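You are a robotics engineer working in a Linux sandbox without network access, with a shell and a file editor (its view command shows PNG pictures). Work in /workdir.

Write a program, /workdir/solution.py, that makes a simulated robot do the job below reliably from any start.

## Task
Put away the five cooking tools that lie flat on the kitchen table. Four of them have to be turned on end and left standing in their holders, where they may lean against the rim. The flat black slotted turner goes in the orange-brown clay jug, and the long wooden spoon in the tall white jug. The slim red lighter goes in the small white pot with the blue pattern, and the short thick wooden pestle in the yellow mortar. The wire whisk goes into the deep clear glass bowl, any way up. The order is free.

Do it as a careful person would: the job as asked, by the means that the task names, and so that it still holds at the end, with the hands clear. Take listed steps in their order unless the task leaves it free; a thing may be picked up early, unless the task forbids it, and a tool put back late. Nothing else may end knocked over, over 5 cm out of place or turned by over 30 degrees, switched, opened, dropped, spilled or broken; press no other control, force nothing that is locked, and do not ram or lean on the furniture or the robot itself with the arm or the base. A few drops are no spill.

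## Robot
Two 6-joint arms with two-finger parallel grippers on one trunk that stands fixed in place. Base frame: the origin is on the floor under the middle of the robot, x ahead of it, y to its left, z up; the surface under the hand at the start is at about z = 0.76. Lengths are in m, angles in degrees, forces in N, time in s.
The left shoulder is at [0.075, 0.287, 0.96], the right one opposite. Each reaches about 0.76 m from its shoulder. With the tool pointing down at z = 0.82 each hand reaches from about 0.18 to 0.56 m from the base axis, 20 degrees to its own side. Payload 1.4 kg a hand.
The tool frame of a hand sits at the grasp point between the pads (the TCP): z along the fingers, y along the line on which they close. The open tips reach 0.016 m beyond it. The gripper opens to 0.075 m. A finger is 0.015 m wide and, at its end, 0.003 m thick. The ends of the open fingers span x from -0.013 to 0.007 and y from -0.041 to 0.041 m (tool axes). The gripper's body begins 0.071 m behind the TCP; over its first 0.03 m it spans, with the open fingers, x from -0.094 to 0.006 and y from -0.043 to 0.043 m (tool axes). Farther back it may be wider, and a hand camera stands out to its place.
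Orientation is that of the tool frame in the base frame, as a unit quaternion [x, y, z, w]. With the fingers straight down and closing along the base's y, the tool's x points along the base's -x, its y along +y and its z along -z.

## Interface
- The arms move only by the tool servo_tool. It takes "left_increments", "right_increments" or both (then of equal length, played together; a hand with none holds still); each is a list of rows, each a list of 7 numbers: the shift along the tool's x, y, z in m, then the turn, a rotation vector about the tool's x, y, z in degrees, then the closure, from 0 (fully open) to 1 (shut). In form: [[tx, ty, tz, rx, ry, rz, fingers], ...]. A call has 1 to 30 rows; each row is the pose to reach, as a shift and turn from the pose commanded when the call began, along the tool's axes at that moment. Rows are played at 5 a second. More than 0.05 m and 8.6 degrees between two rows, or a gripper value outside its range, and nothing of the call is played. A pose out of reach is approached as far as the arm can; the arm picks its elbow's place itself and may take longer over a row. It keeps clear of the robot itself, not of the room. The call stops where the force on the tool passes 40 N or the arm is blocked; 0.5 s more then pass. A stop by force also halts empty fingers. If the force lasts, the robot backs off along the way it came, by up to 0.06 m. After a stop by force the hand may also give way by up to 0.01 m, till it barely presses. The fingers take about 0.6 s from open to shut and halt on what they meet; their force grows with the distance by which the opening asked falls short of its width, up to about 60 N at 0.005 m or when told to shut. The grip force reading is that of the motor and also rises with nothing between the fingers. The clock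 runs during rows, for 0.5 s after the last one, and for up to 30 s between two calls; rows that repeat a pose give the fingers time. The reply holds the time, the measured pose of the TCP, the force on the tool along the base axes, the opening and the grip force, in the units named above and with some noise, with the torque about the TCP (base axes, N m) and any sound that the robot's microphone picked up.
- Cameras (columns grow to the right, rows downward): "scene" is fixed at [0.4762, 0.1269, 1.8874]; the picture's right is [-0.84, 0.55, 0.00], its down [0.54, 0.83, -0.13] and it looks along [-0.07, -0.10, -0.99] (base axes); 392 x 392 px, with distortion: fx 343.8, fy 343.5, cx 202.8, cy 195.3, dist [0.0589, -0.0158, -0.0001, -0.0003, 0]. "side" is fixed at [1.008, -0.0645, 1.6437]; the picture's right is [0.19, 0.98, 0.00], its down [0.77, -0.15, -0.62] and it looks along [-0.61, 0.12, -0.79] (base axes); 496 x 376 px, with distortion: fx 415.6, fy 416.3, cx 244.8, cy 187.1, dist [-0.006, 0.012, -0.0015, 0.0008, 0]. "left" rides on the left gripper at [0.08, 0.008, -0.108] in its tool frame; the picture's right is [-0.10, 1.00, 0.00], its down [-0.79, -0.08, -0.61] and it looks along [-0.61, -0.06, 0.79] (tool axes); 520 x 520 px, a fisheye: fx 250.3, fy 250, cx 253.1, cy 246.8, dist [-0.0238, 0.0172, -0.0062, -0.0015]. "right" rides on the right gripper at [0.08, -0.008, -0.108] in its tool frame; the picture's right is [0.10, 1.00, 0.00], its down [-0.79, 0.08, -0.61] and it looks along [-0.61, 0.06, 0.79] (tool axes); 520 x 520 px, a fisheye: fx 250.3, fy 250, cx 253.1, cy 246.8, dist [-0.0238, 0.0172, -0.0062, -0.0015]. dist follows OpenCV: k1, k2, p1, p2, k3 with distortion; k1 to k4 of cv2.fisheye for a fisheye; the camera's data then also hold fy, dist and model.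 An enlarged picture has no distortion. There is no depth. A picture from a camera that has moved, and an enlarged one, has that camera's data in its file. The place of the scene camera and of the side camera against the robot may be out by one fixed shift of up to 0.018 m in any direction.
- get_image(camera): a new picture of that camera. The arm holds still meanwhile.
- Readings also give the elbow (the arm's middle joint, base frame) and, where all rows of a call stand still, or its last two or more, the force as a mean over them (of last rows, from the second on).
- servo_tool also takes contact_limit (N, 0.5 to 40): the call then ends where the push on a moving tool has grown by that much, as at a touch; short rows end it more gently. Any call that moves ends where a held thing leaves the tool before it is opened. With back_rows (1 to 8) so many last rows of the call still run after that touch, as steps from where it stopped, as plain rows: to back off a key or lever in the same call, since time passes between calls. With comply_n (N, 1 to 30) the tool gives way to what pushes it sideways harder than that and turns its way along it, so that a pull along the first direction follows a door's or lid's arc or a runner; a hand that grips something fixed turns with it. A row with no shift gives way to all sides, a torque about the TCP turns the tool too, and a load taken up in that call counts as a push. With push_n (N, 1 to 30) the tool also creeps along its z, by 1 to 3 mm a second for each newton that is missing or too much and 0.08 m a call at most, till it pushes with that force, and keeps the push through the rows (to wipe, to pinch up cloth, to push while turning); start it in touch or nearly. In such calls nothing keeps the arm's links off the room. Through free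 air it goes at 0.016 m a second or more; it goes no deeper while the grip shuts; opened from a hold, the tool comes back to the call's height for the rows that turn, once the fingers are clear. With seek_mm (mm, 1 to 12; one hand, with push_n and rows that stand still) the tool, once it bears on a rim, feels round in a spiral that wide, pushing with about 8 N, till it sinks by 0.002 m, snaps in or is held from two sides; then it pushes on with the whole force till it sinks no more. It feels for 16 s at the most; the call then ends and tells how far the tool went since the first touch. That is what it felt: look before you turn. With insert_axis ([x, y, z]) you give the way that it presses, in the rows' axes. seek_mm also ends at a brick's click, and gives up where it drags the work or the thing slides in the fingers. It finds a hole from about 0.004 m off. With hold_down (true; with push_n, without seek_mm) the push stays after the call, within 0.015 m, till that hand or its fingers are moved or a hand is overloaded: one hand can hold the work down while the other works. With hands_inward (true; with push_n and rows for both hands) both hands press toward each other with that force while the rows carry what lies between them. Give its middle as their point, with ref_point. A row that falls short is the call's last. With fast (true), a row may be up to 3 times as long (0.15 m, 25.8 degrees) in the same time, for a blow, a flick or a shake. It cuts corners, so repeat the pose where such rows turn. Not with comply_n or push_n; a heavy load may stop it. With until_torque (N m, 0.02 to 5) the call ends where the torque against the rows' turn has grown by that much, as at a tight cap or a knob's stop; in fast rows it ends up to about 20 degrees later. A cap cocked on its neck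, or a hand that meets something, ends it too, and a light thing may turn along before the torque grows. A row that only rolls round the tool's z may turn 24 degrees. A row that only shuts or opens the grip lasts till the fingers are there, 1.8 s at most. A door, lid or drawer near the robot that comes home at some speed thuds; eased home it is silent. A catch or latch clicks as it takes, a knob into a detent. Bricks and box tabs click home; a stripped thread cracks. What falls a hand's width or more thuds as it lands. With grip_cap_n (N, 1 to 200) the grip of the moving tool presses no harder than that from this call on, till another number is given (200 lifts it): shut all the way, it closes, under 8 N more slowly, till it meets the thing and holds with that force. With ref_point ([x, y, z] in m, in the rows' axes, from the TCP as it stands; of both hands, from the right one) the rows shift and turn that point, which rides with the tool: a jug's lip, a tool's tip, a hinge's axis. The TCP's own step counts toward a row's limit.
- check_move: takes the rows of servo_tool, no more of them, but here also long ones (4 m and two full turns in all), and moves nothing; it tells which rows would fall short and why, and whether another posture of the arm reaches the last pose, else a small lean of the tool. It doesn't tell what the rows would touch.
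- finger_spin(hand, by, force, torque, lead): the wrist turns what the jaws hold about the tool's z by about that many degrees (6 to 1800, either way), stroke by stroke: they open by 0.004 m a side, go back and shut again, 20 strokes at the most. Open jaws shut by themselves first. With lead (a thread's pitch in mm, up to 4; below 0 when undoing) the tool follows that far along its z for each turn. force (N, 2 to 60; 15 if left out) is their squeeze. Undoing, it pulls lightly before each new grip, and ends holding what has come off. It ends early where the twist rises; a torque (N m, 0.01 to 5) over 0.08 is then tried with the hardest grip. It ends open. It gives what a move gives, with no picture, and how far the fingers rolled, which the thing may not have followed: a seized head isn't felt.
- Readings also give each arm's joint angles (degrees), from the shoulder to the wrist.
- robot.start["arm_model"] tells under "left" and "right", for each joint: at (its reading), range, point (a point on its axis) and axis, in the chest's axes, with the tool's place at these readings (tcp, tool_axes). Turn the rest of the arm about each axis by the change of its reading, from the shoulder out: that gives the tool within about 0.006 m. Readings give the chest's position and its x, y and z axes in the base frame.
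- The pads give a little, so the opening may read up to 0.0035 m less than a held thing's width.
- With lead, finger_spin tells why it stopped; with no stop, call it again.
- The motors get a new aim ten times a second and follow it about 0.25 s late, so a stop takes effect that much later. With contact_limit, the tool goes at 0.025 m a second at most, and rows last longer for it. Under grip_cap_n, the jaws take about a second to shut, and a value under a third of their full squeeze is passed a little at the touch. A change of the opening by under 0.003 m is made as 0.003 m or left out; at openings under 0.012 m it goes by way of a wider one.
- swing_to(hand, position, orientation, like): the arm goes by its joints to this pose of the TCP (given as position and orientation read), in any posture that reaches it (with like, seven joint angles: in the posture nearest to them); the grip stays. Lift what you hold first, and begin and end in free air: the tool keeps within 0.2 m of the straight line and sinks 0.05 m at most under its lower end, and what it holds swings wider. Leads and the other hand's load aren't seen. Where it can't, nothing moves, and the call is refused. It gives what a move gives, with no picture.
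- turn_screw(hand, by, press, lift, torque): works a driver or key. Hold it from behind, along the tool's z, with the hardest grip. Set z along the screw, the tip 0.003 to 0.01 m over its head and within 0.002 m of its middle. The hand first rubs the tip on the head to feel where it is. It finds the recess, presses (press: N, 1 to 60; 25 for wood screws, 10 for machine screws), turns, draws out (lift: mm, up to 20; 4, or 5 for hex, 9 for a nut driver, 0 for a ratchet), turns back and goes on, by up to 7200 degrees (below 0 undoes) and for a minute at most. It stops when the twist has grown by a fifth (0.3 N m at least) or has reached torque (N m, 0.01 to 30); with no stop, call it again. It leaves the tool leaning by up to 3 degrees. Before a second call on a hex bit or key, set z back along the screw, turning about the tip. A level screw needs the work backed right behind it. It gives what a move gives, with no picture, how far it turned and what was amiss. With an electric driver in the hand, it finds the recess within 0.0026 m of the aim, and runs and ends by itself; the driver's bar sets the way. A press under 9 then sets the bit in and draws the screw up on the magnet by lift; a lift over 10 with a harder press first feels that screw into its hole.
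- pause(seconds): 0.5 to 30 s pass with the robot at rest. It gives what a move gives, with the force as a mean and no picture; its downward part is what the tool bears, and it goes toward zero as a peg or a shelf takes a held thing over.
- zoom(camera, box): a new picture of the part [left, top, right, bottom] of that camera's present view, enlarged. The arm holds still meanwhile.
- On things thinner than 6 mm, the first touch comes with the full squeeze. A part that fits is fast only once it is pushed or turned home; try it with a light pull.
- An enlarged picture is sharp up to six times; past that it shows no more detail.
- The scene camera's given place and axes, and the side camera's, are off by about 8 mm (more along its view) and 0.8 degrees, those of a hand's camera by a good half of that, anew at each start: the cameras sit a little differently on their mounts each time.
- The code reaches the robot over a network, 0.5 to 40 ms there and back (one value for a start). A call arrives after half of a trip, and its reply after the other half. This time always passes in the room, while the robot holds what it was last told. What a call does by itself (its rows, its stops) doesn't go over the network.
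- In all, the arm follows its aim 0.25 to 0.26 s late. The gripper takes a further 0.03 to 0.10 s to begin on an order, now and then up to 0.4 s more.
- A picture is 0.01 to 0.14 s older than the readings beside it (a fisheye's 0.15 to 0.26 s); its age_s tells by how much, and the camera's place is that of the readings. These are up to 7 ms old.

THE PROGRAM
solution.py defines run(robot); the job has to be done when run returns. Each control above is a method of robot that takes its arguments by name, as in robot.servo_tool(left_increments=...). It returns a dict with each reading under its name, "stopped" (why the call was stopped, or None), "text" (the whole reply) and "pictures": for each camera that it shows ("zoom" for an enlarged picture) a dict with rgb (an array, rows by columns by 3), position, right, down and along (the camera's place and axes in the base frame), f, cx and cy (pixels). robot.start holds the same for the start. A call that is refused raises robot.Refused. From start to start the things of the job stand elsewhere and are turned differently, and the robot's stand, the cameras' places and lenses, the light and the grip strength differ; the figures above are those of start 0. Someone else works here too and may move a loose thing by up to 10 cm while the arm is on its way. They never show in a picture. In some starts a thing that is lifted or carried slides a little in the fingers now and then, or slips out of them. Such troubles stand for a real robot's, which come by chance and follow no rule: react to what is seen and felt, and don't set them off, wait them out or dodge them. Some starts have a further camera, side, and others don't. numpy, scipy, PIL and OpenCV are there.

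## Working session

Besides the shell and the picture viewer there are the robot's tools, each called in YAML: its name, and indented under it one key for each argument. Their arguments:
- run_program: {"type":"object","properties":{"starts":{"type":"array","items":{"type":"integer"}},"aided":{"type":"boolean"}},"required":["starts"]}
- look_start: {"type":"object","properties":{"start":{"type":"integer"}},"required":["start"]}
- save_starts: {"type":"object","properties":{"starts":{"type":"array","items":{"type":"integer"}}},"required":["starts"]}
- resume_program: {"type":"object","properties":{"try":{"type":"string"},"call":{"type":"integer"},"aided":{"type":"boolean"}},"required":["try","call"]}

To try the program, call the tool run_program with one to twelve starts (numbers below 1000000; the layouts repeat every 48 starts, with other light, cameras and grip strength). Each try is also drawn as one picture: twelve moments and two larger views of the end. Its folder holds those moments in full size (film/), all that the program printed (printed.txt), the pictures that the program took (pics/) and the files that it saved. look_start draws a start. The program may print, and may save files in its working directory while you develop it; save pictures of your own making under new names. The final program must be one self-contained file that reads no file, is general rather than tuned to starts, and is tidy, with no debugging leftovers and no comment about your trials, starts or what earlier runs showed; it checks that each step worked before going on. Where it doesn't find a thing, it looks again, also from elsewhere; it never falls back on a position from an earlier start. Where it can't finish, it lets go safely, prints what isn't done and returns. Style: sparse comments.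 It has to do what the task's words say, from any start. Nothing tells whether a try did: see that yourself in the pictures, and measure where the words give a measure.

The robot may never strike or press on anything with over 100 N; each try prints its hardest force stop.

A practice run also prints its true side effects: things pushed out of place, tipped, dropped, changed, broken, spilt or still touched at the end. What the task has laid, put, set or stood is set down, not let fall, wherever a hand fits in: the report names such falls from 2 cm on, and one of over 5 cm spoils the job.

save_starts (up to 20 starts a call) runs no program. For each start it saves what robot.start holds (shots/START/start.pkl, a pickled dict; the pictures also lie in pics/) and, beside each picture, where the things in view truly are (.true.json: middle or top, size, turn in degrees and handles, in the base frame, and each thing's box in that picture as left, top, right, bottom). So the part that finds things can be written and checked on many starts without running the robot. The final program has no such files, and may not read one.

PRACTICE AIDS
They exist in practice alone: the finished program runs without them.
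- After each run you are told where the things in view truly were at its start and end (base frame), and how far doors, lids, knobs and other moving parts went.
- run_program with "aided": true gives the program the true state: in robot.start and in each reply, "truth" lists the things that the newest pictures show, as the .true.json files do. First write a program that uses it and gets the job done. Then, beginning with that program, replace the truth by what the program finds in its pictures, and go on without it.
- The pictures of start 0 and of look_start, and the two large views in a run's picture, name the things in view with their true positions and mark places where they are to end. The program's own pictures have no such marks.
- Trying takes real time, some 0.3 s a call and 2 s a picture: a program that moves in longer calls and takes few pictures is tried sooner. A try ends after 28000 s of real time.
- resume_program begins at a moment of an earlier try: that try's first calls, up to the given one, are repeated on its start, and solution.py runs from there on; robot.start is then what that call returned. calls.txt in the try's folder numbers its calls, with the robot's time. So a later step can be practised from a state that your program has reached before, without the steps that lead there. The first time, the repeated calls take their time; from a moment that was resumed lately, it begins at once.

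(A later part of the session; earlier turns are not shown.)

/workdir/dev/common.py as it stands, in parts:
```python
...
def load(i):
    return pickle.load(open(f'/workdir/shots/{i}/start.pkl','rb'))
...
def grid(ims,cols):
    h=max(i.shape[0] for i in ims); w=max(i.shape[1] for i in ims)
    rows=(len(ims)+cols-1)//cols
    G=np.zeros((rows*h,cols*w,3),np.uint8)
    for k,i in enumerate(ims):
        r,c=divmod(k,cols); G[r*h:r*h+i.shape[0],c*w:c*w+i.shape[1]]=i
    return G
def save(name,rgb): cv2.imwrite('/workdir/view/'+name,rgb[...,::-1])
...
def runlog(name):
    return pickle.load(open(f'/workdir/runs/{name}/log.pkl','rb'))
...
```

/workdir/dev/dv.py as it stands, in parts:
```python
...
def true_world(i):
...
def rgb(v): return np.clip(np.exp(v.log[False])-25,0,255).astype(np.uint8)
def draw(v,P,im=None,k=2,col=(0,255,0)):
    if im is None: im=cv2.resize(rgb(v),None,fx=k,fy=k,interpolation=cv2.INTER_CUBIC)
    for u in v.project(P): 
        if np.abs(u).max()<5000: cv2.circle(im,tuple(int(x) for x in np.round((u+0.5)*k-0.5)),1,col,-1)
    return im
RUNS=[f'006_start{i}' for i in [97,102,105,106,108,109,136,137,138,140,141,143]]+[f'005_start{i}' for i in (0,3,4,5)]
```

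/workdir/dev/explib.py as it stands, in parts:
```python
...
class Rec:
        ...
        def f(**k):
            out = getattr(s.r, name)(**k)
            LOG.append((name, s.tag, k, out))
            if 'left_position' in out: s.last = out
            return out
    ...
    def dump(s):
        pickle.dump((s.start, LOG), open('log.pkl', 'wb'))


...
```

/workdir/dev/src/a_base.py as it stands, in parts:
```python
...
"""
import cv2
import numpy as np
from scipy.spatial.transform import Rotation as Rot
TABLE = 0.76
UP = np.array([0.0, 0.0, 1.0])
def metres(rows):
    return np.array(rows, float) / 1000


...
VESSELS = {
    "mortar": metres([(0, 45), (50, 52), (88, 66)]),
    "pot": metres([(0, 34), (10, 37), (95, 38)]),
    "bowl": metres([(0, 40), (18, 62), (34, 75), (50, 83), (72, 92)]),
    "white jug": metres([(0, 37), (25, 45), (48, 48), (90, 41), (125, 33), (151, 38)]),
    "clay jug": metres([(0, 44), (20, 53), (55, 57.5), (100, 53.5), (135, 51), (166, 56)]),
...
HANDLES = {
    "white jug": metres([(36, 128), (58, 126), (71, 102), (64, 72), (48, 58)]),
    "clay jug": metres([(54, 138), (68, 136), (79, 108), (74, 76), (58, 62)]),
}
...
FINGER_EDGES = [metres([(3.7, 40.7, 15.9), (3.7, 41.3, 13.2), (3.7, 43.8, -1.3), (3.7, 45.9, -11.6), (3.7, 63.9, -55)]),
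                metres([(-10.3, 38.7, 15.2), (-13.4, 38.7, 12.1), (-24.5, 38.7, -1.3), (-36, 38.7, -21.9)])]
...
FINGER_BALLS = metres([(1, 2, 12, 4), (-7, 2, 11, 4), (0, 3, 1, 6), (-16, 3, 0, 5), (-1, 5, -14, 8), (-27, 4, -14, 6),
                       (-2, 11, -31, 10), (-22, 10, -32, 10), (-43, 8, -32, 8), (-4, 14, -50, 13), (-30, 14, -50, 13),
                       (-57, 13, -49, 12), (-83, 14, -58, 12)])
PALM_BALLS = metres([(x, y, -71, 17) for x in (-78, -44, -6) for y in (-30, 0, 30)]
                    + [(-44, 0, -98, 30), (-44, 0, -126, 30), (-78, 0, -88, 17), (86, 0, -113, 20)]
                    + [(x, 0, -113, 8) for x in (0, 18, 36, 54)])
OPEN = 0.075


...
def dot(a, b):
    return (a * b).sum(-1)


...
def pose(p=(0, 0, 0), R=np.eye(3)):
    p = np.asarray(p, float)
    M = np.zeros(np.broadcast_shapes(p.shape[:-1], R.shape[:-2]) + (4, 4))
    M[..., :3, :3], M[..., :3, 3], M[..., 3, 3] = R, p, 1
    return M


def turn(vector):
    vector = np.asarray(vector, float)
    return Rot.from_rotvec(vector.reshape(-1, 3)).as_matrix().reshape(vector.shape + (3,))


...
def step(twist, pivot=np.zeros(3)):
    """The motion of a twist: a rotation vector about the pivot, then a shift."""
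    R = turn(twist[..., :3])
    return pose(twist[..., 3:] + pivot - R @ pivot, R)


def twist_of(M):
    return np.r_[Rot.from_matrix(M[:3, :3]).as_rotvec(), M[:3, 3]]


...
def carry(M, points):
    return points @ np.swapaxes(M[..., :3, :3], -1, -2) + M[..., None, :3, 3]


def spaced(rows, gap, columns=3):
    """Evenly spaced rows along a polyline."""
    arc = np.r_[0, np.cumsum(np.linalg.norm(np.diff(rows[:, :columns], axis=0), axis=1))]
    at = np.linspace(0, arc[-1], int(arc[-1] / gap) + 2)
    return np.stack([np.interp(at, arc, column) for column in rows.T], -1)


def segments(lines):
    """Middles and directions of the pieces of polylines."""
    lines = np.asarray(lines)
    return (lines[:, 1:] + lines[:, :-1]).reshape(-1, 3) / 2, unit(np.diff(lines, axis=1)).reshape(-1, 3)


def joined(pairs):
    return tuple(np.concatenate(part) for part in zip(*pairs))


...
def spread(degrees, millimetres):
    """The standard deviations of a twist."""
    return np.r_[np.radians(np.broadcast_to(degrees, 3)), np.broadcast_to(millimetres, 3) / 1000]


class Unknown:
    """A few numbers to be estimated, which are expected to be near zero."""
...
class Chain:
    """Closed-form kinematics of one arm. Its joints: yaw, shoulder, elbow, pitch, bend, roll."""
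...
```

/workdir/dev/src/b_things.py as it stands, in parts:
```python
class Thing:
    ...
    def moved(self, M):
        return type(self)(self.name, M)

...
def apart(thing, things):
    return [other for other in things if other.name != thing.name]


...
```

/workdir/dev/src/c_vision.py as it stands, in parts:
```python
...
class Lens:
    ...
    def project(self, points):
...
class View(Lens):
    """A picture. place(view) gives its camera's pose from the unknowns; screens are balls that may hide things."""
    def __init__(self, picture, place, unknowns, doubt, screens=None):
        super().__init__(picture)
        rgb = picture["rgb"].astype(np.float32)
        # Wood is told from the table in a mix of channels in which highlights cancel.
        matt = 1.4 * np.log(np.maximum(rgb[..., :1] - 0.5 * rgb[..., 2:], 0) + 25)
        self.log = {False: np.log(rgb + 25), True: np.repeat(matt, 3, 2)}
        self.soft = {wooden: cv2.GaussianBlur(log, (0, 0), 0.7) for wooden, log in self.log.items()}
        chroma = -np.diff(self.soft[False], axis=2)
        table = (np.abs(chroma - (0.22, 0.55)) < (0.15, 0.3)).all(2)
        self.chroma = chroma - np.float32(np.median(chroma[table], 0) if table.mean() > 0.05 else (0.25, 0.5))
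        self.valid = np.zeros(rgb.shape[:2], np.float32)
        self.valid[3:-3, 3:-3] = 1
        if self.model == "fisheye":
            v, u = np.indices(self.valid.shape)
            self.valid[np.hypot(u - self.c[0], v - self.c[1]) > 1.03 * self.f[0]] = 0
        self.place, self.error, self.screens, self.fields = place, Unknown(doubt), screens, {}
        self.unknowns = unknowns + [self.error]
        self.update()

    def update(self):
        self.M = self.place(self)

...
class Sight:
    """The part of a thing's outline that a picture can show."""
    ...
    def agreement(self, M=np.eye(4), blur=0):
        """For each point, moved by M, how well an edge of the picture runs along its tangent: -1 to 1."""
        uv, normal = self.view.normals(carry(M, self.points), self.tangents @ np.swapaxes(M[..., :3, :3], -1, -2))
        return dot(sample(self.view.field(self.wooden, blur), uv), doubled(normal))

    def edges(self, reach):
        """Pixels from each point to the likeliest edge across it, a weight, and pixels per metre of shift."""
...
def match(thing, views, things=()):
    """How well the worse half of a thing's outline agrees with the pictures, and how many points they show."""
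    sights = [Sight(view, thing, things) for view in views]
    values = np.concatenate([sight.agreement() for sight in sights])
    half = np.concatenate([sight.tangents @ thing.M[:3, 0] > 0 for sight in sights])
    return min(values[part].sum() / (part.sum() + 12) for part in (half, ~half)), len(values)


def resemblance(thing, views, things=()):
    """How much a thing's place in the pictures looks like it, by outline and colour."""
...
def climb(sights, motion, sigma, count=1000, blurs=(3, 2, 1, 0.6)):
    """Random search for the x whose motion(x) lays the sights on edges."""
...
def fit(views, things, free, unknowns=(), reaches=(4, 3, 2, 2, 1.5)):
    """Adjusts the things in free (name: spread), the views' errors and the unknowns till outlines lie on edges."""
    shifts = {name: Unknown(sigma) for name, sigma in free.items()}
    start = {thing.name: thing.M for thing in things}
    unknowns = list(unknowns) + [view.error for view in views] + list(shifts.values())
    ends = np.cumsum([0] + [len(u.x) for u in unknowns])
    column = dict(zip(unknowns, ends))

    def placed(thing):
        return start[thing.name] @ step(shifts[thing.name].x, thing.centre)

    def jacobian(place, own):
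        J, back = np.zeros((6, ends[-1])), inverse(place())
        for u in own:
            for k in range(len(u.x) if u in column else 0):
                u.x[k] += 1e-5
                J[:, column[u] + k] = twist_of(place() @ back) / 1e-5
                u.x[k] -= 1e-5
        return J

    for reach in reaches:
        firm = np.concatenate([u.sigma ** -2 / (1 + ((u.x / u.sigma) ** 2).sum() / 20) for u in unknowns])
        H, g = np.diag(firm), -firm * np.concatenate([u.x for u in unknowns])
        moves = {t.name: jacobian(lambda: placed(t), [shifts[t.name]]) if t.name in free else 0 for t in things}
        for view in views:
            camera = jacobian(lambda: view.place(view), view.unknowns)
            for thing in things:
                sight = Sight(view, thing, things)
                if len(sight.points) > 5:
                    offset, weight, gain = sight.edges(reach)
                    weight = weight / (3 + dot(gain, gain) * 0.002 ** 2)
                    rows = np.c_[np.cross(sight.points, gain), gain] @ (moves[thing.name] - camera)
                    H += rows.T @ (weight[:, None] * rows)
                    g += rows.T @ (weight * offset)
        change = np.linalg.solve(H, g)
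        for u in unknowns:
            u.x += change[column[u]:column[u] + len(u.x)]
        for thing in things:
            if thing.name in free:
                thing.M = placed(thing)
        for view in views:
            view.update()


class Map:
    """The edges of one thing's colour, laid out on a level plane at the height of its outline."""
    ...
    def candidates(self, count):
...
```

```bash
cd /workdir/dev; cat > src/d_rig.py <<'E'


class Trouble(Exception):
    """A step didn't work."""


def hand_balls(width):
    fingers = [FINGER_BALLS * [1, side, 1, 1] + [0, side * width / 2, 0, 0] for side in (1, -1)]
    balls = np.concatenate(fingers + [PALM_BALLS])
    return balls[:, :3], balls[:, 3]


class Fingers:
    """The open fingers, as a landmark for their own camera."""
    name = "fingers"

    def outline(self, eye):
        return joined([segments([spaced(edge * [1, side, 1], 0.002)]) for edge in FINGER_EDGES for side in (1, -1)])


class Arm:
    """One arm: what its readings are off by, where it was told to be, and its moves."""

    def __init__(self, rig, name):
        start = rig.robot.start
        self.rig, self.name = rig, name
        self.chain = Chain(start["arm_model"][name], np.array(start["chest position"]))
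        self.offsets, self.shift = Unknown([1, 2, 3, 5, 3, 3]), Unknown([0.004] * 3)
        self.seat = Unknown(spread(0.45, 0.7))
        self.command = self.reading
        self.mount = inverse(self.command) @ Lens(start["pictures"][name]).given
        self.bias, self.width, self.load = pose(), OPEN, None

    def read(self, what):
        return self.rig.reply[f"{self.name}_{what}"]

    @property
    def reading(self):
        return pose(self.read("position"), Rot.from_quat(self.read("orientation")).as_matrix())

    @property
    def q(self):
        return self.chain.inverse(self.reading)[0]

    @property
    def M(self):
        return self.forward(self.q) @ self.bias

    def forward(self, q):
        """Where the tool truly is when the joints read q."""
        return self.chain.forward(q + self.offsets.x)[0] @ pose(self.shift.x)

    def inverse(self, M):
        """What the joints read when the tool is at M, and how many degrees they keep from their limits."""
        q, fold = self.chain.inverse(M @ pose(-self.shift.x))
        q = q - self.offsets.x
        low, high = self.chain.limits.T
        return q, np.minimum(np.minimum(q - low, high - q).min(-1), (np.minimum(fold, fold - self.offsets.x[2]) - 15) / 2)

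    def link_balls(self, q):
        points = self.chain.forward(q + self.offsets.x)[1]
        return np.einsum("bj,...jk->...bk", LINK_BALLS[:, :4], points), LINK_BALLS[:, 4]

    def balls(self):
        centres, radii = hand_balls(self.read("opening"))
        return joined([self.link_balls(self.q), (carry(self.M, centres), radii)])

    def play(self, commands, **options):
        """Sends poses, in the terms of the readings. Tells whether all of them were played."""
        for k in range(0, len(commands), 30):
            steps = inverse(self.command) @ commands[k:k + 30]
            rows = np.c_[steps[:, :3, 3], Rot.from_matrix(steps[:, :3, :3]).as_rotvec(degrees=True),
                         np.full(len(steps), 1 - self.width / OPEN)]
            self.rig.reply = self.rig.robot.servo_tool(**{self.name + "_increments": rows.tolist()}, **options)
            self.command = self.command @ steps[-1]
            if self.rig.reply["stopped"]:
                self.command = self.reading
                return False
        return True

    def follow(self, path, pace=0.8):
        """Moves the joints through the postures of path."""
        path = np.array([self.chain.inverse(self.command)[0]] + list(path))
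        q = spaced(path, 0.2, 6)
        poses = self.chain.forward(q)[0]
        change = inverse(poses[:-1]) @ poses[1:]
        effort = np.maximum.reduce([np.linalg.norm(change[:, :3, 3], axis=1) / 0.05,
                                    Rot.from_matrix(change[:, :3, :3]).magnitude() / np.radians(8.6),
                                    np.abs(np.diff(q, axis=0)).max(1) / 9])
        done = np.r_[0, np.cumsum(effort)] / pace
        count = int(done[-1]) + 2
        at = np.r_[0.5, np.arange(1.5, count - 1), count - 1, count - 1] / (count - 1)
        self.bias = pose()
        if not self.play(poses[np.minimum(np.searchsorted(done, at * done[-1]), len(poses) - 1)]):
            raise Trouble(f"the {self.name} arm was stopped: {self.rig.reply['stopped']}")


class Rig:
    """The robot with its cameras."""

    def __init__(self, robot):
        self.robot, self.reply = robot, robot.start
        self.arms = [Arm(self, name) for name in ("left", "right")]
        self.fixed = {name: (Lens(picture), Unknown(spread(0.7, 12)))
                      for name, picture in robot.start["pictures"].items() if name in ("scene", "side")}

    def other(self, arm):
        return self.arms[arm is self.arms[0]]

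    def zoom(self, camera, point, size):
        lens, error = self.fixed[camera]
        half = min(size / 2 * lens.f[0] / np.linalg.norm(point - lens.eye), lens.size.min() / 2 - 1)
        centre = np.clip(lens.project(np.asarray(point)), half, lens.size - half)
        picture = self.robot.zoom(camera=camera, box=np.r_[centre - half, centre + half].tolist())["pictures"]["zoom"]
        return View(picture, lambda view: view.given @ step(error.x), [error], spread(0, 0),
                    joined(arm.balls() for arm in self.arms))

    def overview(self):
        spots = [("scene", (x, y, TABLE), 0.5) for x in (0.39, 0.71) for y in (-0.34, 0.02, 0.38)]
        spots += [("side", (0.52, y, TABLE + 0.04), 0.65) for y in (-0.2, 0.2) if "side" in self.fixed]
        return [self.zoom(*spot) for spot in spots]

    def hand_view(self, arm):
        q = arm.q
        picture = self.robot.get_image(camera=arm.name)["pictures"][arm.name]
        upper = tuple(part[:-2] for part in arm.link_balls(q))
        view = View(picture, lambda view: arm.forward(q) @ step(arm.seat.x) @ step(view.error.x) @ arm.mount,
                    [arm.offsets, arm.shift, arm.seat], spread(0.25, 2), joined([upper, self.other(arm).balls()]))
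        view.arm, view.unmasked = arm, view.valid.copy()
        finger = FINGER_HULL + [0, arm.read("opening") / 2, 0]
        for hull in (finger, finger * [1, -1, 1], np.r_[PALM_HULL, PALM_HULL * [1, -1, 1]]):
            corners = cv2.convexHull(np.int32(view.project(carry(arm.forward(q), hull))))
            cv2.fillConvexPoly(view.valid, corners, 0)
            cv2.polylines(view.valid, [corners], True, 0, 9)
        return view

    def seat_camera(self, arm, views):
        """Finds where the arm's camera sits against the open fingers."""
        shift, copies = Unknown(spread(0, 5)), [copy.copy(view) for view in views]
        for view in copies:
            view.place, view.unknowns, view.error = lambda _: step(shift.x) @ arm.mount, [shift], Unknown([])
            view.valid, view.screens, view.fields = view.unmasked, None, {}
            view.update()
        shift.x = -climb([Sight(view, Fingers()) for view in copies], step, shift.sigma)
        fit(copies, [Fingers()], {}, [shift], (3, 2, 2))
        arm.mount = step(shift.x) @ arm.mount
E
python3 - <<'E'
a=open('src/a_base.py').read()
a=a.replace('import cv2\n','import copy\n\nimport cv2\n')
a=a.replace('''OPEN = 0.075
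''','''# Corners of what a finger and half the palm hide from their camera.
FINGER_HULL = metres([(4, -1, 17), (4, 4, 17), (-11, -1, 16), (-40, -1, -20), (-83, -1, -55), (-83, 20, -55), (4, 27, -55)])
PALM_HULL = metres([(4, 64, -55), (-94, 45, -52), (4, 45, -80), (-14, 35, -140)])
# Balls that fill an arm: the shares of shoulder, elbow, pitch joint and wrist in the centre, and the radius.
LINK_BALLS = np.array([(1 - t, t, 0, 0, 0.05) for t in np.linspace(0, 1, 5)]
                      + [(0, 1 - t, t, 0, 0.042) for t in np.linspace(0.17, 0.83, 5)]
                      + [(0, 0, 1, 0, 0.048), (0, 0, 0, 1, 0.05)])
OPEN = 0.075
PARK = np.array([-75, 0, 85, 65, 90, 0])
SURVEY = np.array([(-10, -20, 108, 55, 50, -35), (-4, -8, 102, 69, 83, -2), (19, 8, 89, 66, 90, -72),
                   (50, 21, 67, 70, 123, 53), (26, 14, 78, 39, 95, 4), (21, 16, 79, 63, 87, 84)])
''')
open('src/a_base.py','w').write(a)
c=open('src/c_vision.py').read()
c=c.replace("start = {thing.name: thing.M for thing in things}","start = {thing.name: thing.M for thing in things if thing.name in free}")
c=c.replace('''        firm = np.concatenate(''','''        for view in views:
            view.update()
        firm = np.concatenate(''')
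c=c.replace('''                thing.M = placed(thing)
        for view in views:
            view.update()
''','''                thing.M = placed(thing)
    for view in views:
        view.update()
''')
open('src/c_vision.py','w').write(c)
E
cat >> dv.py <<'E'
class Replay:
    """feeds recorded survey pictures"""
    def __init__(s,run):
        s.start,s.log=runlog(run); s.rig=Rig(s)
    def zoom(s,**k): return s.cur
    get_image=zoom
    def views(s,tags=('tile','side','calib')):
        F=[];H=[]
        for n,t,k,o in s.log:
            s.cur=o
            if n=='servo_tool': s.rig.reply=o
            elif t in tags and n=='zoom': F.append(s.rig.zoom(k['camera'],np.array([.5,0,.8]),.5)); F[-1].cam=k['camera']
            elif t in tags and n=='get_image' and k['camera'] in('left','right'): H.append(s.rig.hand_view(s.rig.arms[k['camera']=='right']))
        return F,H
E
cat > t9.py <<'E'
from dv import *
ims=[]
for r in RUNS[:3]:
    R=Replay(r); F,H=R.views()
    for a in R.rig.arms:
        m=a.mount.copy(); t0=time.time()
        for hs in (slice(0,3),slice(3,6),slice(0,6)):
            a.mount=m.copy(); R.rig.seat_camera(a,[v for v in H if v.arm is a][hs]); print((a.mount-m)[:3,3]*1000,end=' ')
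        print(time.time()-t0)
    F,H=R.views()
    v=H[3]; im=rgb(v); im[v.valid==0]=im[v.valid==0]//2+np.uint8([0,60,0]); ims.append(im)
save('a.png',grid(ims,3))
E
python3 t9.py
```

```text
[ 6.42 -1.01 -1.21] [ 6.28 -1.   -0.92] [ 6.39 -1.   -1.16] 1.8072896003723145
[-2.36 -0.74  4.2 ] [-2.34 -0.74  3.92] [-2.37 -0.73  4.18] 1.7556543350219727
[ 6.87  4.36 -6.38] [ 6.88  4.36 -6.53] [ 6.99  4.39 -6.84] 1.4533793926239014
[ 0.72 -4.41 -3.78] [ 0.7  -4.36 -3.91] [ 0.76 -4.39 -4.04] 1.557368278503418
[0.02 3.91 6.3 ] [0.02 3.96 6.19] [-0.01  3.93  6.41] 1.4634056091308594
[ 4.12 -4.67 -2.03] [ 4.16 -4.64 -2.3 ] [ 4.18 -4.66 -2.27] 1.4804003238677979
```

View /workdir/view/a.png

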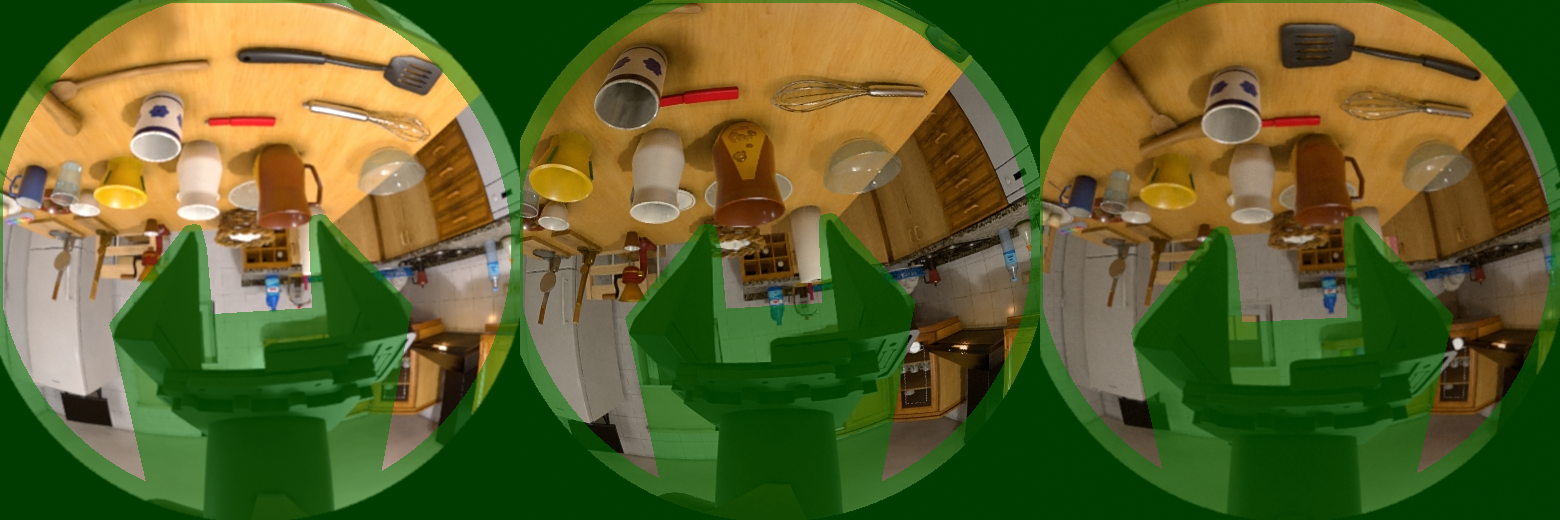

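```bash
cd /workdir/dev; python3 - <<'E'
a=open('src/a_base.py').read()
a=a.replace("PALM_HULL = metres([(4, 64, -55), (-94, 45, -52), (4, 45, -80), (-14, 35, -140)])","PALM_HULL = metres([(4, 60, -69), (-94, 45, -55), (4, 45, -85), (-14, 35, -140)])")
open('src/a_base.py','w').write(a)
c=open('src/c_vision.py').read()
c=c.replace("> 1.03 * self.f[0]","> 1.06 * self.f[0]")
c=c.replace("unknowns = list(unknowns) + [view.error for view in views] + list(shifts.values())","unknowns = list(unknowns) + list(shifts.values())")
c=c.replace('''Adjusts the things in free (name: spread), the views' errors and the unknowns till''','''Adjusts the things in free (name: spread) and the unknowns till''')
c=c.replace('''            for thing in things:
                sight = Sight(view, thing, things)
''','''            for thing in things if camera.any() else [thing for thing in things if thing.name in free]:
                sight = Sight(view, thing, things)
''')
open('src/c_vision.py','w').write(c)
d=open('src/d_rig.py').read()
d=d.replace('''view.place, view.unknowns, view.error = lambda _: step(shift.x) @ arm.mount, [shift], Unknown([])''','''view.place, view.unknowns = lambda _: step(shift.x) @ arm.mount, [shift]''')
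open('src/d_rig.py','w').write(d)
E
cat > src/e_survey.py <<'E'


LANDMARKS = ("mortar", "clay jug", "turner", "lighter", "whisk")
SEARCH_ORDER = LANDMARKS + ("pot", "white jug", "bowl", "pestle", "spoon")


def turn_handle(jug, views, things):
    """Turns a jug about its axis to where its handle is seen."""
    def score(yaw):
        turned = jug.moved(jug.M @ pose(R=turn(yaw * UP)))
        return sum(Sight(view, turned, things).agreement(blur=1).sum() for view in views)

    jug.M = jug.M @ pose(R=turn(max(np.radians(np.arange(0, 360, 8)), key=score) * UP))


def find(name, views, things, count=5):
    """The likeliest places of a thing, each with its score, the best first."""
    things = [thing for thing in things if thing.name != name]
    found = Map(views, name, things).candidates(count)
    for thing in found:
        fit(views, things + [thing], {name: thing.slack}, reaches=(4, 3, 2))
    return sorted(((resemblance(thing, views, things), thing) for thing in found), key=lambda pair: -pair[0])


def register(view, things, sigma, blurs):
    """Searches for the error of a hand camera's view that lays the things' outlines on edges."""
    view.error.x[:] = 0
    view.update()
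    tool = view.M @ inverse(view.arm.mount)
    pivot = view.arm.mount[:3, 3]
    sights = [Sight(view, thing, things) for thing in things]
    x = climb(sights, lambda x: tool @ inverse(step(x, pivot)) @ inverse(tool), sigma, 1500, blurs)
    view.error.x = twist_of(step(x, pivot))
    view.update()


def calibrate(rig, views, things):
    unknowns = [error for _, error in rig.fixed.values()] + [view.error for view in views]
    unknowns += [u for arm in rig.arms for u in (arm.offsets, arm.shift, arm.seat)]
    fit(views, things, {thing.name: thing.slack for thing in things}, unknowns, (5, 4, 3, 3, 2, 2))
E
cat > t10.py <<'E'
from dv import *
import sys
def err(t,W):
    if t.name not in W: return np.zeros(3)
    return (t.middle-W[t.name].middle)*1000
for r in RUNS[:12][int(sys.argv[1])::2]:
    i=int(r.split('start')[1]); W=true_world(i); t0=time.time()
    R=Replay(r); rig=R.rig; F,H=R.views(('tile','calib'))
    things=[]
    for n in LANDMARKS: things.append(find(n,F,things,3)[0][1])
    t1=time.time()
    for a in rig.arms: rig.seat_camera(a,[v for v in H if v.arm is a][:4])
    for v in H: register(v,things,spread(4,12),(6,4,2,1))
    t2=time.time()
    calibrate(rig,F+H,things)
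    for v in H: register(v,things,spread(1,4),(3,1.5,1))
    calibrate(rig,F+H,things)
    t3=time.time()
    print(i,'view err',np.round([np.degrees(np.linalg.norm(v.error.x[:3])) for v in H],1),np.round([1000*np.linalg.norm(v.error.x[3:]) for v in H]))
    o=''
    for n in SEARCH_ORDER:
        res=find(n,F+H,things); things=apart(res[0][1],things)+[res[0][1]]
        if n in HANDLES: turn_handle(things[-1],F+H,things)
        res=[(s,n not in W or np.linalg.norm(c.middle-W[n].middle)<0.025 and (n in VESSELS or dot(c.M[:3,0],W[n].M[:3,0])>0.98)) for s,c in res]
        o+=f' {n[:3]} {max([s for s,k in res if k]+[0]):.2f}/{max([s for s,k in res if not k]+[0]):.2f}'
    t4=time.time()
    calibrate(rig,F+H,things)
    print(o,np.round(np.diff([t0,t1,t2,t3,t4,time.time()])))
    print('   ',' '.join(f'{t.name[:3]}{err(t,W).round().astype(int)}' for t in things),flush=True)
    pickle.dump(({t.name:t.M for t in things},[(a.offsets.x,a.shift.x,a.seat.x,a.mount) for a in rig.arms],{k:e.x for k,(l,e) in rig.fixed.items()},[v.error.x for v in H]),open(f'/tmp/cal{i}.pkl','wb'))
E
export OMP_NUM_THREADS=1 OPENBLAS_NUM_THREADS=1; (timeout 560 python3 t10.py 0 > /tmp/o0 2>&1 & timeout 560 python3 t10.py 1 > /tmp/o1 2>&1; wait); cat /tmp/o0 /tmp/o1
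```

```text
97 view err [0.4 0.1 0.2 0.1 0.2 0.4 0.3 0.2 0.5 0.2 0.2 0.4] [1. 2. 2. 2. 2. 1. 2. 2. 1. 3. 1. 3.]
 mor 0.32/0.02 cla 0.42/0.11 tur 0.61/0.15 lig 0.59/0.47 whi 0.32/0.36 pot 0.46/0.40 whi 0.36/0.03 bow 0.46/0.15 pes 0.00/0.26 spo 0.29/0.31 [ 7. 10.  9. 41.  3.]
    mor[-15  -3   0] cla[-4 -8  0] tur[ 0 -4  4] lig[-6 -6  3] whi[-120  -72   -3] pot[-7 -4  0] whi[-5 -8  0] bow[ 1 -9  0] pes[ 69 499  -4] spo[-11 108  -3]
105 view err [0.9 0.5 0.4 0.4 0.4 0.3 0.3 0.2 0.3 0.3 0.2 0.4] [5. 3. 2. 1. 2. 1. 2. 2. 1. 2. 2. 3.]
 mor 0.37/0.05 cla 0.40/0.07 tur 0.65/0.17 lig 0.44/0.38 whi 0.36/0.33 pot 0.47/0.31 whi 0.40/0.07 bow 0.45/0.16 pes 0.00/0.25 spo 0.29/0.32 [ 8. 10.  9. 39.  3.]
    mor[-5 -3  0] cla[ 0 -9  0] tur[ 7 -7  3] lig[ 1 -8  3] whi[  5 -10   2] pot[ 3 -5  0] whi[ 2 -8  0] bow[  5 -12   0] pes[-141  376  -10] spo[ 95 453  -2]
108 view err [0.8 0.4 0.3 0.9 0.6 0.3 0.5 0.4 0.3 0.2 0.2 0.4] [4. 2. 1. 2. 4. 2. 3. 3. 1. 2. 2. 2.]
 mor 0.41/0.04 cla 0.41/0.09 tur 0.58/0.16 lig 0.64/0.54 whi 0.34/0.31 pot 0.46/0.22 whi 0.40/0.02 bow 0.44/0.16 pes 0.00/0.30 spo 0.21/0.36 [ 6.  9.  9. 41.  3.]
    mor[-10   4   0] cla[-7 -1  0] tur[-4 -1  3] lig[-8  1  3] whi[-1  1 -3] pot[-8  1  0] whi[-7  0  0] bow[-6  0  0] pes[-20 191   0] spo[-23 356  -1]
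136 view err [0.4 0.3 0.1 0.2 0.2 0.4 0.6 0.9 0.7 0.1 0.9 1. ] [2. 1. 1. 2. 2. 2. 4. 6. 3. 1. 4. 2.]
 mor 0.38/0.04 cla 0.44/0.09 tur 0.64/0.07 lig 0.63/0.52 whi 0.31/0.28 pot 0.50/0.30 whi 0.42/0.05 bow 0.43/0.04 pes 0.00/0.21 spo 0.29/0.33 [ 7.  9.  8. 36.  3.]
    mor[-9 10  0] cla[-9  5  0] tur[-8  3  5] lig[-10   6   4] whi[-5  3 -1] pot[-6  7  0] whi[-8  8  0] bow[-11   6   0] pes[ 56 556  -9] spo[-26 366  -2]
138 view err [0.5 0.1 0.3 0.1 0.2 0.5 0.2 0.4 0.4 0.2 0.1 0.2] [2. 1. 1. 1. 1. 2. 2. 3. 1. 3. 3. 2.]
 mor 0.37/0.03 cla 0.45/0.10 tur 0.59/0.12 lig 0.62/0.45 whi 0.30/0.28 pot 0.45/0.37 whi 0.38/0.00 bow 0.38/0.13 pes 0.00/0.25 spo 0.18/0.28 [ 7.  9.  9. 39.  3.]
    mor[-10  -7   0] cla[  0 -12   0] tur[  7 -11   4] lig[  0 -10   4] whi[ 9 -8 -1] pot[-2 -6  0] whi[0 0 0] bow[  3 -19   0] pes[-12 181  -2] spo[111 431   6]
141 view err [0.4 0.2 0.4 0.3 0.2 0.3 0.4 0.3 0.8 0.4 0.2 0.2] [2. 1. 3. 1. 3. 1. 3. 4. 1. 2. 2. 2.]
 mor 0.28/0.02 cla 0.39/0.07 tur 0.64/0.11 lig 0.61/0.49 whi 0.40/0.28 pot 0.44/0.38 whi 0.39/0.13 bow 0.44/0.04 pes 0.00/0.32 spo 0.16/0.29 [ 7.  9.  9. 41.  3.]
    mor[-22  -2   0] cla[-14  -9   0] tur[-10  -4   5] lig[-13  -6   2] whi[-11  -7  -2] pot[-15  -3   0] whi[-13  -7   0] bow[-11 -10   0] pes[-29 190   0] spo[-51 390  -2]
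102 view err [0.8 0.5 0.2 0.3 0.3 0.8 0.5 0.3 0.4 0.3 0.3 0.3] [2. 3. 1. 2. 2. 2. 3. 2. 2. 1. 2. 1.]
 mor 0.46/0.03 cla 0.41/0.04 tur 0.59/0.38 lig 0.50/0.38 whi 0.37/0.29 pot 0.45/0.31 whi 0.36/0.04 bow 0.44/0.06 pes 0.00/0.32 spo 0.00/0.33 [ 7. 10.  9. 40.  3.]
    mor[-9 11  0] cla[-11   7   0] tur[-13   3   6] lig[-11   7   4] whi[-13   5   2] pot[-8  5  0] whi[-7  5  0] bow[-14   6   0] pes[ 11 192  -4] spo[ -9 385   0]
106 view err [0.3 0.3 0.4 0.6 0.2 0.4 0.7 0.5 0.7 0.3 0.3 0.6] [1. 1. 1. 2. 2. 1. 3. 3. 3. 3. 3. 4.]
 mor 0.43/0.05 cla 0.42/0.09 tur 0.66/0.19 lig 0.62/0.49 whi 0.32/0.36 pot 0.46/0.36 whi 0.37/0.03 bow 0.41/0.07 pes 0.00/0.28 spo 0.00/0.31 [ 7. 10.  9. 39.  2.]
    mor[-12   1   0] cla[-8 -4  0] tur[-9 -6  6] lig[-11  -2   4] whi[-123  -42    0] pot[-9 -2  0] whi[-10  -3   0] bow[-11  -5   0] pes[-20 186  -4] spo[ 77 448   0]
109 view err [0.5 0.3 0.8 0.3 0.3 0.4 0.7 0.4 0.2 0.3 0.3 0.3] [2. 3. 3. 3. 2. 2. 2. 3. 3. 3. 1. 3.]
 mor 0.28/0.04 cla 0.48/0.14 tur 0.64/0.08 lig 0.64/0.53 whi 0.33/0.26 pot 0.44/0.31 whi 0.37/0.03 bow 0.38/0.14 pes 0.22/0.22 spo 0.28/0.28 [ 6.  8.  8. 40.  3.]
    mor[-11  12   0] cla[-8  6  0] tur[-10   3   4] lig[-10   7   3] whi[-10   7   1] pot[-7  8  0] whi[-6  7  0] bow[-13   5   0] pes[-47 594 -10] spo[-3 16  3]
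137 view err [0.1 0.2 0.5 0.5 0.3 0.3 0.2 0.3 0.1 0.3 0.2 0.3] [1. 1. 1. 2. 2. 2. 1. 3. 1. 5. 4. 2.]
 mor 0.33/0.03 cla 0.45/0.03 tur 0.62/0.16 lig 0.51/0.34 whi 0.30/0.33 pot 0.29/0.25 whi 0.35/0.03 bow 0.46/0.06 pes 0.00/0.28 spo 0.39/0.27 [ 7.  8.  8. 38.  2.]
    mor[ 0 -4  0] cla[ 8 -8  0] tur[10 -5  4] lig[ 6 -5  1] whi[-108  -71   -1] pot[ 6 -5  0] whi[ 4 -6  0] bow[11 -9  0] pes[-205  103    3] spo[5 0 2]
140 view err [0.3 0.2 0.3 0.2 0.2 0.2 0.7 0.6 0.7 0.5 0.3 0.2] [1. 2. 1. 2. 2. 2. 4. 5. 2. 2. 3. 1.]
 mor 0.47/0.04 cla 0.44/0.11 tur 0.55/0.23 lig 0.52/0.37 whi 0.27/0.26 pot 0.30/0.35 whi 0.41/0.04 bow 0.42/0.12 pes 0.00/0.33 spo 0.30/0.34 [ 8.  8.  7. 40.  2.]
    mor[-15   1   0] cla[-11  -7   0] tur[-8 -5  6] lig[-13  -4   4] whi[-8 -4 -1] pot[  80 -434    0] whi[-13  -4   0] bow[-9 -8  0] pes[-101  512   -4] spo[-66 405   3]
143 view err [0.4 0.3 0.5 0.8 0.2 0.4 0.3 0.2 0.3 0.3 0.2 0.3] [2. 2. 1. 2. 2. 1. 2. 2. 1. 2. 2. 2.]
 mor 0.36/0.02 cla 0.45/0.07 tur 0.63/0.14 lig 0.65/0.51 whi 0.32/0.32 pot 0.43/0.33 whi 0.35/0.09 bow 0.38/0.03 pes 0.00/0.27 spo 0.26/0.26 [ 8.  9.  9. 42.  3.]
    mor[8 3 0] cla[0 2 0] tur[ 0 -1  2] lig[1 3 0] whi[-106 -171   -3] pot[5 1 0] whi[3 3 0] bow[-3  2  0] pes[-11 189  -2] spo[104 540   2]
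```

```bash
cd /workdir/dev; cat > t11.py <<'E'
# anchor things on the truth, register all views, store
from dv import *
import sys
def load_run(r,fresh=False):
    i=int(r.split('start')[1]); W=true_world(i); R=Replay(r); rig=R.rig; F,H=R.views()
    fn=f'/tmp/anch{i}.pkl'
    U=[e for _,e in rig.fixed.values()]+[v.error for v in H]+[u for a in rig.arms for u in (a.offsets,a.shift,a.seat)]
    things=list(W.values())
    if not fresh:
        x,m,Ms=pickle.load(open(fn,'rb'))
        for u,v in zip(U,x): u.x=v
        for a,v in zip(rig.arms,m): a.mount=v
        for t in things: t.M=Ms[t.name]
        for v in F+H: v.update()
    def store(): pickle.dump(([u.x for u in U],[a.mount for a in rig.arms],{t.name:t.M for t in things}),open(fn,'wb'))
    return rig,F,H,things,U,store
if __name__=='__main__':
  for r in RUNS[:12][int(sys.argv[1])::2]:
    rig,F,H,things,U,store=load_run(r,True)
    for cam,(l,e) in rig.fixed.items():
        V=[v for v in F if v.cam==cam]; C=V[0].given
        e.x=climb([Sight(v,t,things) for v in V for t in things],lambda x:C@inverse(step(x))@inverse(C),spread(0.7,12),blurs=(10,6,3,1.5))
    for v in F: v.update()
    for a in rig.arms: rig.seat_camera(a,[v for v in H if v.arm is a][:4])
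    for v in H: register(v,things,spread(4,12),(6,4,2,1))
    fit(F+H,things,{},U,(5,4,3,3,2,2))
    for v in H: register(v,things,spread(1,4),(3,1.5,1))
    M0={t.name:t.M for t in things}
    fit(F+H,things,{t.name:spread((3,1,1),(1.5,1.5,0.5)) if t.name in TOOLS else spread((0,0,3),(1,1,0)) for t in things},U,(5,4,3,3,2,2))
    store()
    print(r,'view err',np.round([np.degrees(np.linalg.norm(v.error.x[:3])) for v in H],1),np.round([1000*np.linalg.norm(v.error.x[3:]) for v in H]),[(a.shift.x*1000).round() for a in rig.arms])
    print('   ',' '.join(f'{t.name[:3]} {match(t,F,things)[0]:.2f} {match(t,H,things)[0]:.2f} {((t.M-M0[t.name])[:3,3]*1000).round().astype(int)}' for t in things),flush=True)
E
export OMP_NUM_THREADS=1 OPENBLAS_NUM_THREADS=1; (timeout 560 python3 t11.py 0 > /tmp/o0 2>&1 & timeout 560 python3 t11.py 1 > /tmp/o1 2>&1; wait); cat /tmp/o0 /tmp/o1 | cut -c1-260
```

```text
006_start97 view err [0.7 0.4 0.4 0.4 0.2 0.5 0.3 0.3 0.5 0.4 0.4 0.3] [2. 3. 2. 5. 2. 2. 3. 3. 2. 4. 2. 3.] [array([ 1.,  0., -5.]), array([2., 3., 2.])]
    cla 0.48 0.35 [0 0 0] whi 0.40 0.43 [0 0 0] pot 0.47 0.46 [0 0 0] mor 0.44 0.38 [1 0 0] bow 0.31 0.45 [ 0 -1  0] tur 0.61 0.59 [ 0  1 -2] spo 0.45 0.34 [1 1 3] whi 0.31 0.31 [ 3  0 -1] pes 0.43 0.41 [-1  0 -3] lig 0.47 0.66 [0 1 0]
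006_start105 view err [1.1 0.6 0.5 0.3 0.3 0.7 0.2 0.5 0.2 0.7 0.3 0.3] [6. 4. 3. 5. 2. 1. 2. 4. 1. 2. 3. 2.] [array([ 4., -3., -7.]), array([ 6.,  4., -4.])]
    cla 0.44 0.37 [ 0 -1  0] whi 0.44 0.42 [0 0 0] pot 0.57 0.48 [1 0 0] mor 0.45 0.34 [1 1 0] bow 0.18 0.45 [0 0 0] tur 0.55 0.61 [ 1  0 -2] spo 0.39 0.38 [0 0 2] whi 0.43 0.36 [ 0  0 -1] pes 0.35 0.40 [ 1  0 -5] lig 0.48 0.63 [0 0 0]
006_start108 view err [1.1 0.6 0.5 1.8 0.6 0.6 0.4 0.4 0.1 0.2 0.3 0.4] [4. 4. 1. 7. 3. 2. 3. 3. 1. 3. 2. 2.] [array([ 2., -1., -5.]), array([ 2., -0., -1.])]
    cla 0.44 0.40 [ 0 -1  0] whi 0.44 0.38 [1 0 0] pot 0.45 0.45 [-1  0  0] mor 0.43 0.45 [-1  1  0] bow 0.38 0.44 [ 0 -1  0] tur 0.57 0.61 [ 1 -1  0] spo 0.37 0.30 [0 0 0] whi 0.43 0.37 [ 0  0 -4] pes 0.38 0.37 [ 0 -1 -2] lig 0.52 0.68 [0 0 1]
006_start136 view err [0.6 0.3 0.4 0.4 0.4 0.9 0.6 1.2 0.7 0.4 0.6 1.4] [2. 2. 3. 4. 2. 2. 3. 4. 3. 1. 4. 5.] [array([1., 0., 1.]), array([ 4.,  3., -7.])]
    cla 0.50 0.46 [0 0 0] whi 0.42 0.40 [-1  0  0] pot 0.51 0.48 [ 0 -1  0] mor 0.50 0.39 [0 1 0] bow 0.27 0.46 [0 0 0] tur 0.48 0.62 [ 1 -1  0] spo 0.35 0.33 [1 1 4] whi 0.45 0.37 [-1  1  0] pes 0.37 0.38 [ 0  1 -2] lig 0.48 0.65 [0 0 0]
006_start138 view err [0.8 0.3 0.8 0.3 0.4 0.7 0.4 0.3 0.5 0.2 0.3 0.2] [3. 3. 3. 5. 1. 3. 2. 4. 1. 2. 2. 2.] [array([  3.,   3., -12.]), array([ 2.,  2., -1.])]
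    cla 0.42 0.46 [0 0 0] pot 0.58 0.47 [0 0 0] mor 0.40 0.38 [1 0 0] bow 0.24 0.40 [ 0 -1  0] tur 0.52 0.60 [ 0 -1  0] spo 0.32 0.28 [0 1 2] whi 0.37 0.29 [ 3 -1 -1] pes 0.37 0.40 [-1 -1 -2] lig 0.42 0.65 [0 0 1]
006_start141 view err [0.6 0.3 0.6 0.3 0.4 0.6 0.6 0.2 1.  0.6 0.2 0.4] [2. 1. 3. 3. 3. 1. 5. 6. 3. 4. 1. 2.] [array([ 2., -2., -1.]), array([0., 4., 3.])]
    cla 0.43 0.36 [0 0 0] whi 0.42 0.45 [0 0 0] pot 0.55 0.49 [0 0 0] mor 0.49 0.40 [1 0 0] bow 0.33 0.49 [-1 -1  0] tur 0.53 0.66 [0 0 0] spo 0.33 0.21 [0 1 2] whi 0.51 0.37 [3 0 0] pes 0.37 0.38 [-1  0 -2] lig 0.48 0.68 [0 0 1]
006_start102 view err [1.  0.5 0.6 0.6 0.1 0.9 0.8 0.5 0.4 0.8 0.3 0.7] [4. 5. 4. 5. 3. 1. 3. 2. 3. 1. 3. 1.] [array([ 2., -1.,  2.]), array([ 1.,  1., -0.])]
    cla 0.44 0.42 [ 0 -1  0] whi 0.39 0.45 [0 0 0] pot 0.46 0.48 [-1  0  0] mor 0.48 0.41 [0 2 0] bow 0.21 0.45 [-1 -1  0] tur 0.50 0.62 [-1  0 -3] spo 0.37 0.34 [-2  1  2] whi 0.39 0.37 [-3 -1 -1] pes 0.29 0.37 [ 0  0 -2] lig 0.45 0.63 [1 0 0]
006_start106 view err [0.3 0.5 0.2 0.5 0.1 0.4 0.8 0.7 0.8 0.7 0.3 0.6] [1. 2. 1. 2. 3. 2. 5. 4. 2. 4. 2. 4.] [array([ 2., -1., -3.]), array([ 3.,  0., -2.])]
    cla 0.50 0.35 [ 0 -1  0] whi 0.40 0.47 [1 0 0] pot 0.54 0.46 [ 0 -1  0] mor 0.43 0.39 [-1  2  0] bow 0.16 0.41 [-1  0  0] tur 0.59 0.61 [ 0 -1 -1] spo 0.41 0.22 [0 0 2] whi 0.33 0.37 [-2  0 -1] pes 0.35 0.39 [ 0  0 -3] lig 0.50 0.64 [0 0 0]
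006_start109 view err [0.7 0.2 0.6 0.3 0.3 0.8 1.2 0.5 0.2 0.6 0.3 1. ] [3. 4. 4. 4. 2. 3. 3. 1. 3. 2. 2. 1.] [array([ 1., -1.,  4.]), array([ 2.,  0., -4.])]
    cla 0.43 0.46 [0 0 0] pot 0.48 0.50 [0 0 0] mor 0.39 0.33 [1 2 0] whi 0.33 0.47 [0 0 0] bow 0.15 0.46 [ 0 -1  0] tur 0.50 0.63 [ 0 -1  0] spo 0.27 0.32 [1 1 4] whi 0.44 0.37 [-1  0 -1] pes 0.39 0.35 [ 0  1 -3] lig 0.47 0.66 [0 0 0]
006_start137 view err [0.2 0.5 0.7 0.4 0.2 0.5 0.5 0.4 0.1 0.2 0.4 0.2] [3. 5. 2. 2. 3. 3. 4. 4. 2. 4. 3. 2.] [array([ 3., -1., -6.]), array([2., 2., 0.])]
    cla 0.36 0.42 [ 0 -1  0] whi 0.45 0.42 [0 0 0] pot 0.48 0.46 [0 0 0] mor 0.51 0.33 [-1  1  0] bow 0.40 0.46 [ 0 -1  0] tur 0.42 0.62 [ 0  0 -2] spo 0.39 0.41 [1 0 0] whi 0.50 0.32 [ 2  1 -3] pes 0.25 0.18 [-1  0  2] lig 0.53 0.62 [0 0 1]
006_start140 view err [0.4 0.2 0.3 0.2 0.3 0.3 1.3 0.8 0.9 0.7 0.5 0.2] [2. 2. 1. 3. 2. 1. 6. 7. 3. 4. 3. 2.] [array([-1., -1.,  0.]), array([ 1.,  2., -1.])]
    cla 0.43 0.42 [0 0 0] whi 0.36 0.41 [0 0 0] pot 0.38 0.45 [0 0 0] mor 0.51 0.44 [0 1 0] bow 0.37 0.41 [ 0 -1  0] tur 0.48 0.59 [-1 -1 -1] spo 0.30 0.27 [0 0 4] whi 0.35 0.36 [-1  0 -1] pes 0.36 0.41 [ 0  0 -2] lig 0.54 0.61 [0 0 1]
006_start143 view err [0.8 0.5 0.4 0.5 0.1 0.6 0.6 0.5 0.3 0.5 0.2 0.5] [2. 2. 2. 2. 2. 1. 3. 3. 3. 3. 2. 3.] [array([ 2., -1., -1.]), array([ 3.,  2., -4.])]
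    cla 0.40 0.39 [0 0 0] whi 0.34 0.40 [0 0 0] pot 0.53 0.48 [1 0 0] mor 0.42 0.39 [0 1 0] bow 0.37 0.43 [-1 -1  0] tur 0.52 0.61 [ 1 -1 -2] spo 0.37 0.23 [0 1 3] whi 0.40 0.31 [ 3  0 -1] pes 0.36 0.36 [-1 -1 -4] lig 0.50 0.65 [0 1 0]
```

```bash
cd /workdir/dev; cat > t12.py <<'E'
from t11 import *
rig,F,H,things,U,store=load_run(sys.argv[1])
ims=[]
for k in map(int,sys.argv[2:]):
    v=(H+F)[k]
    im=draw(v,np.concatenate([Sight(v,t,things).points for t in things]),k=3)
    ims.append(im[:800] if k<12 else im)
save('a.png',grid(ims,1))
E
python3 t12.py 006_start136 3 10
```

```text
(no output)
```

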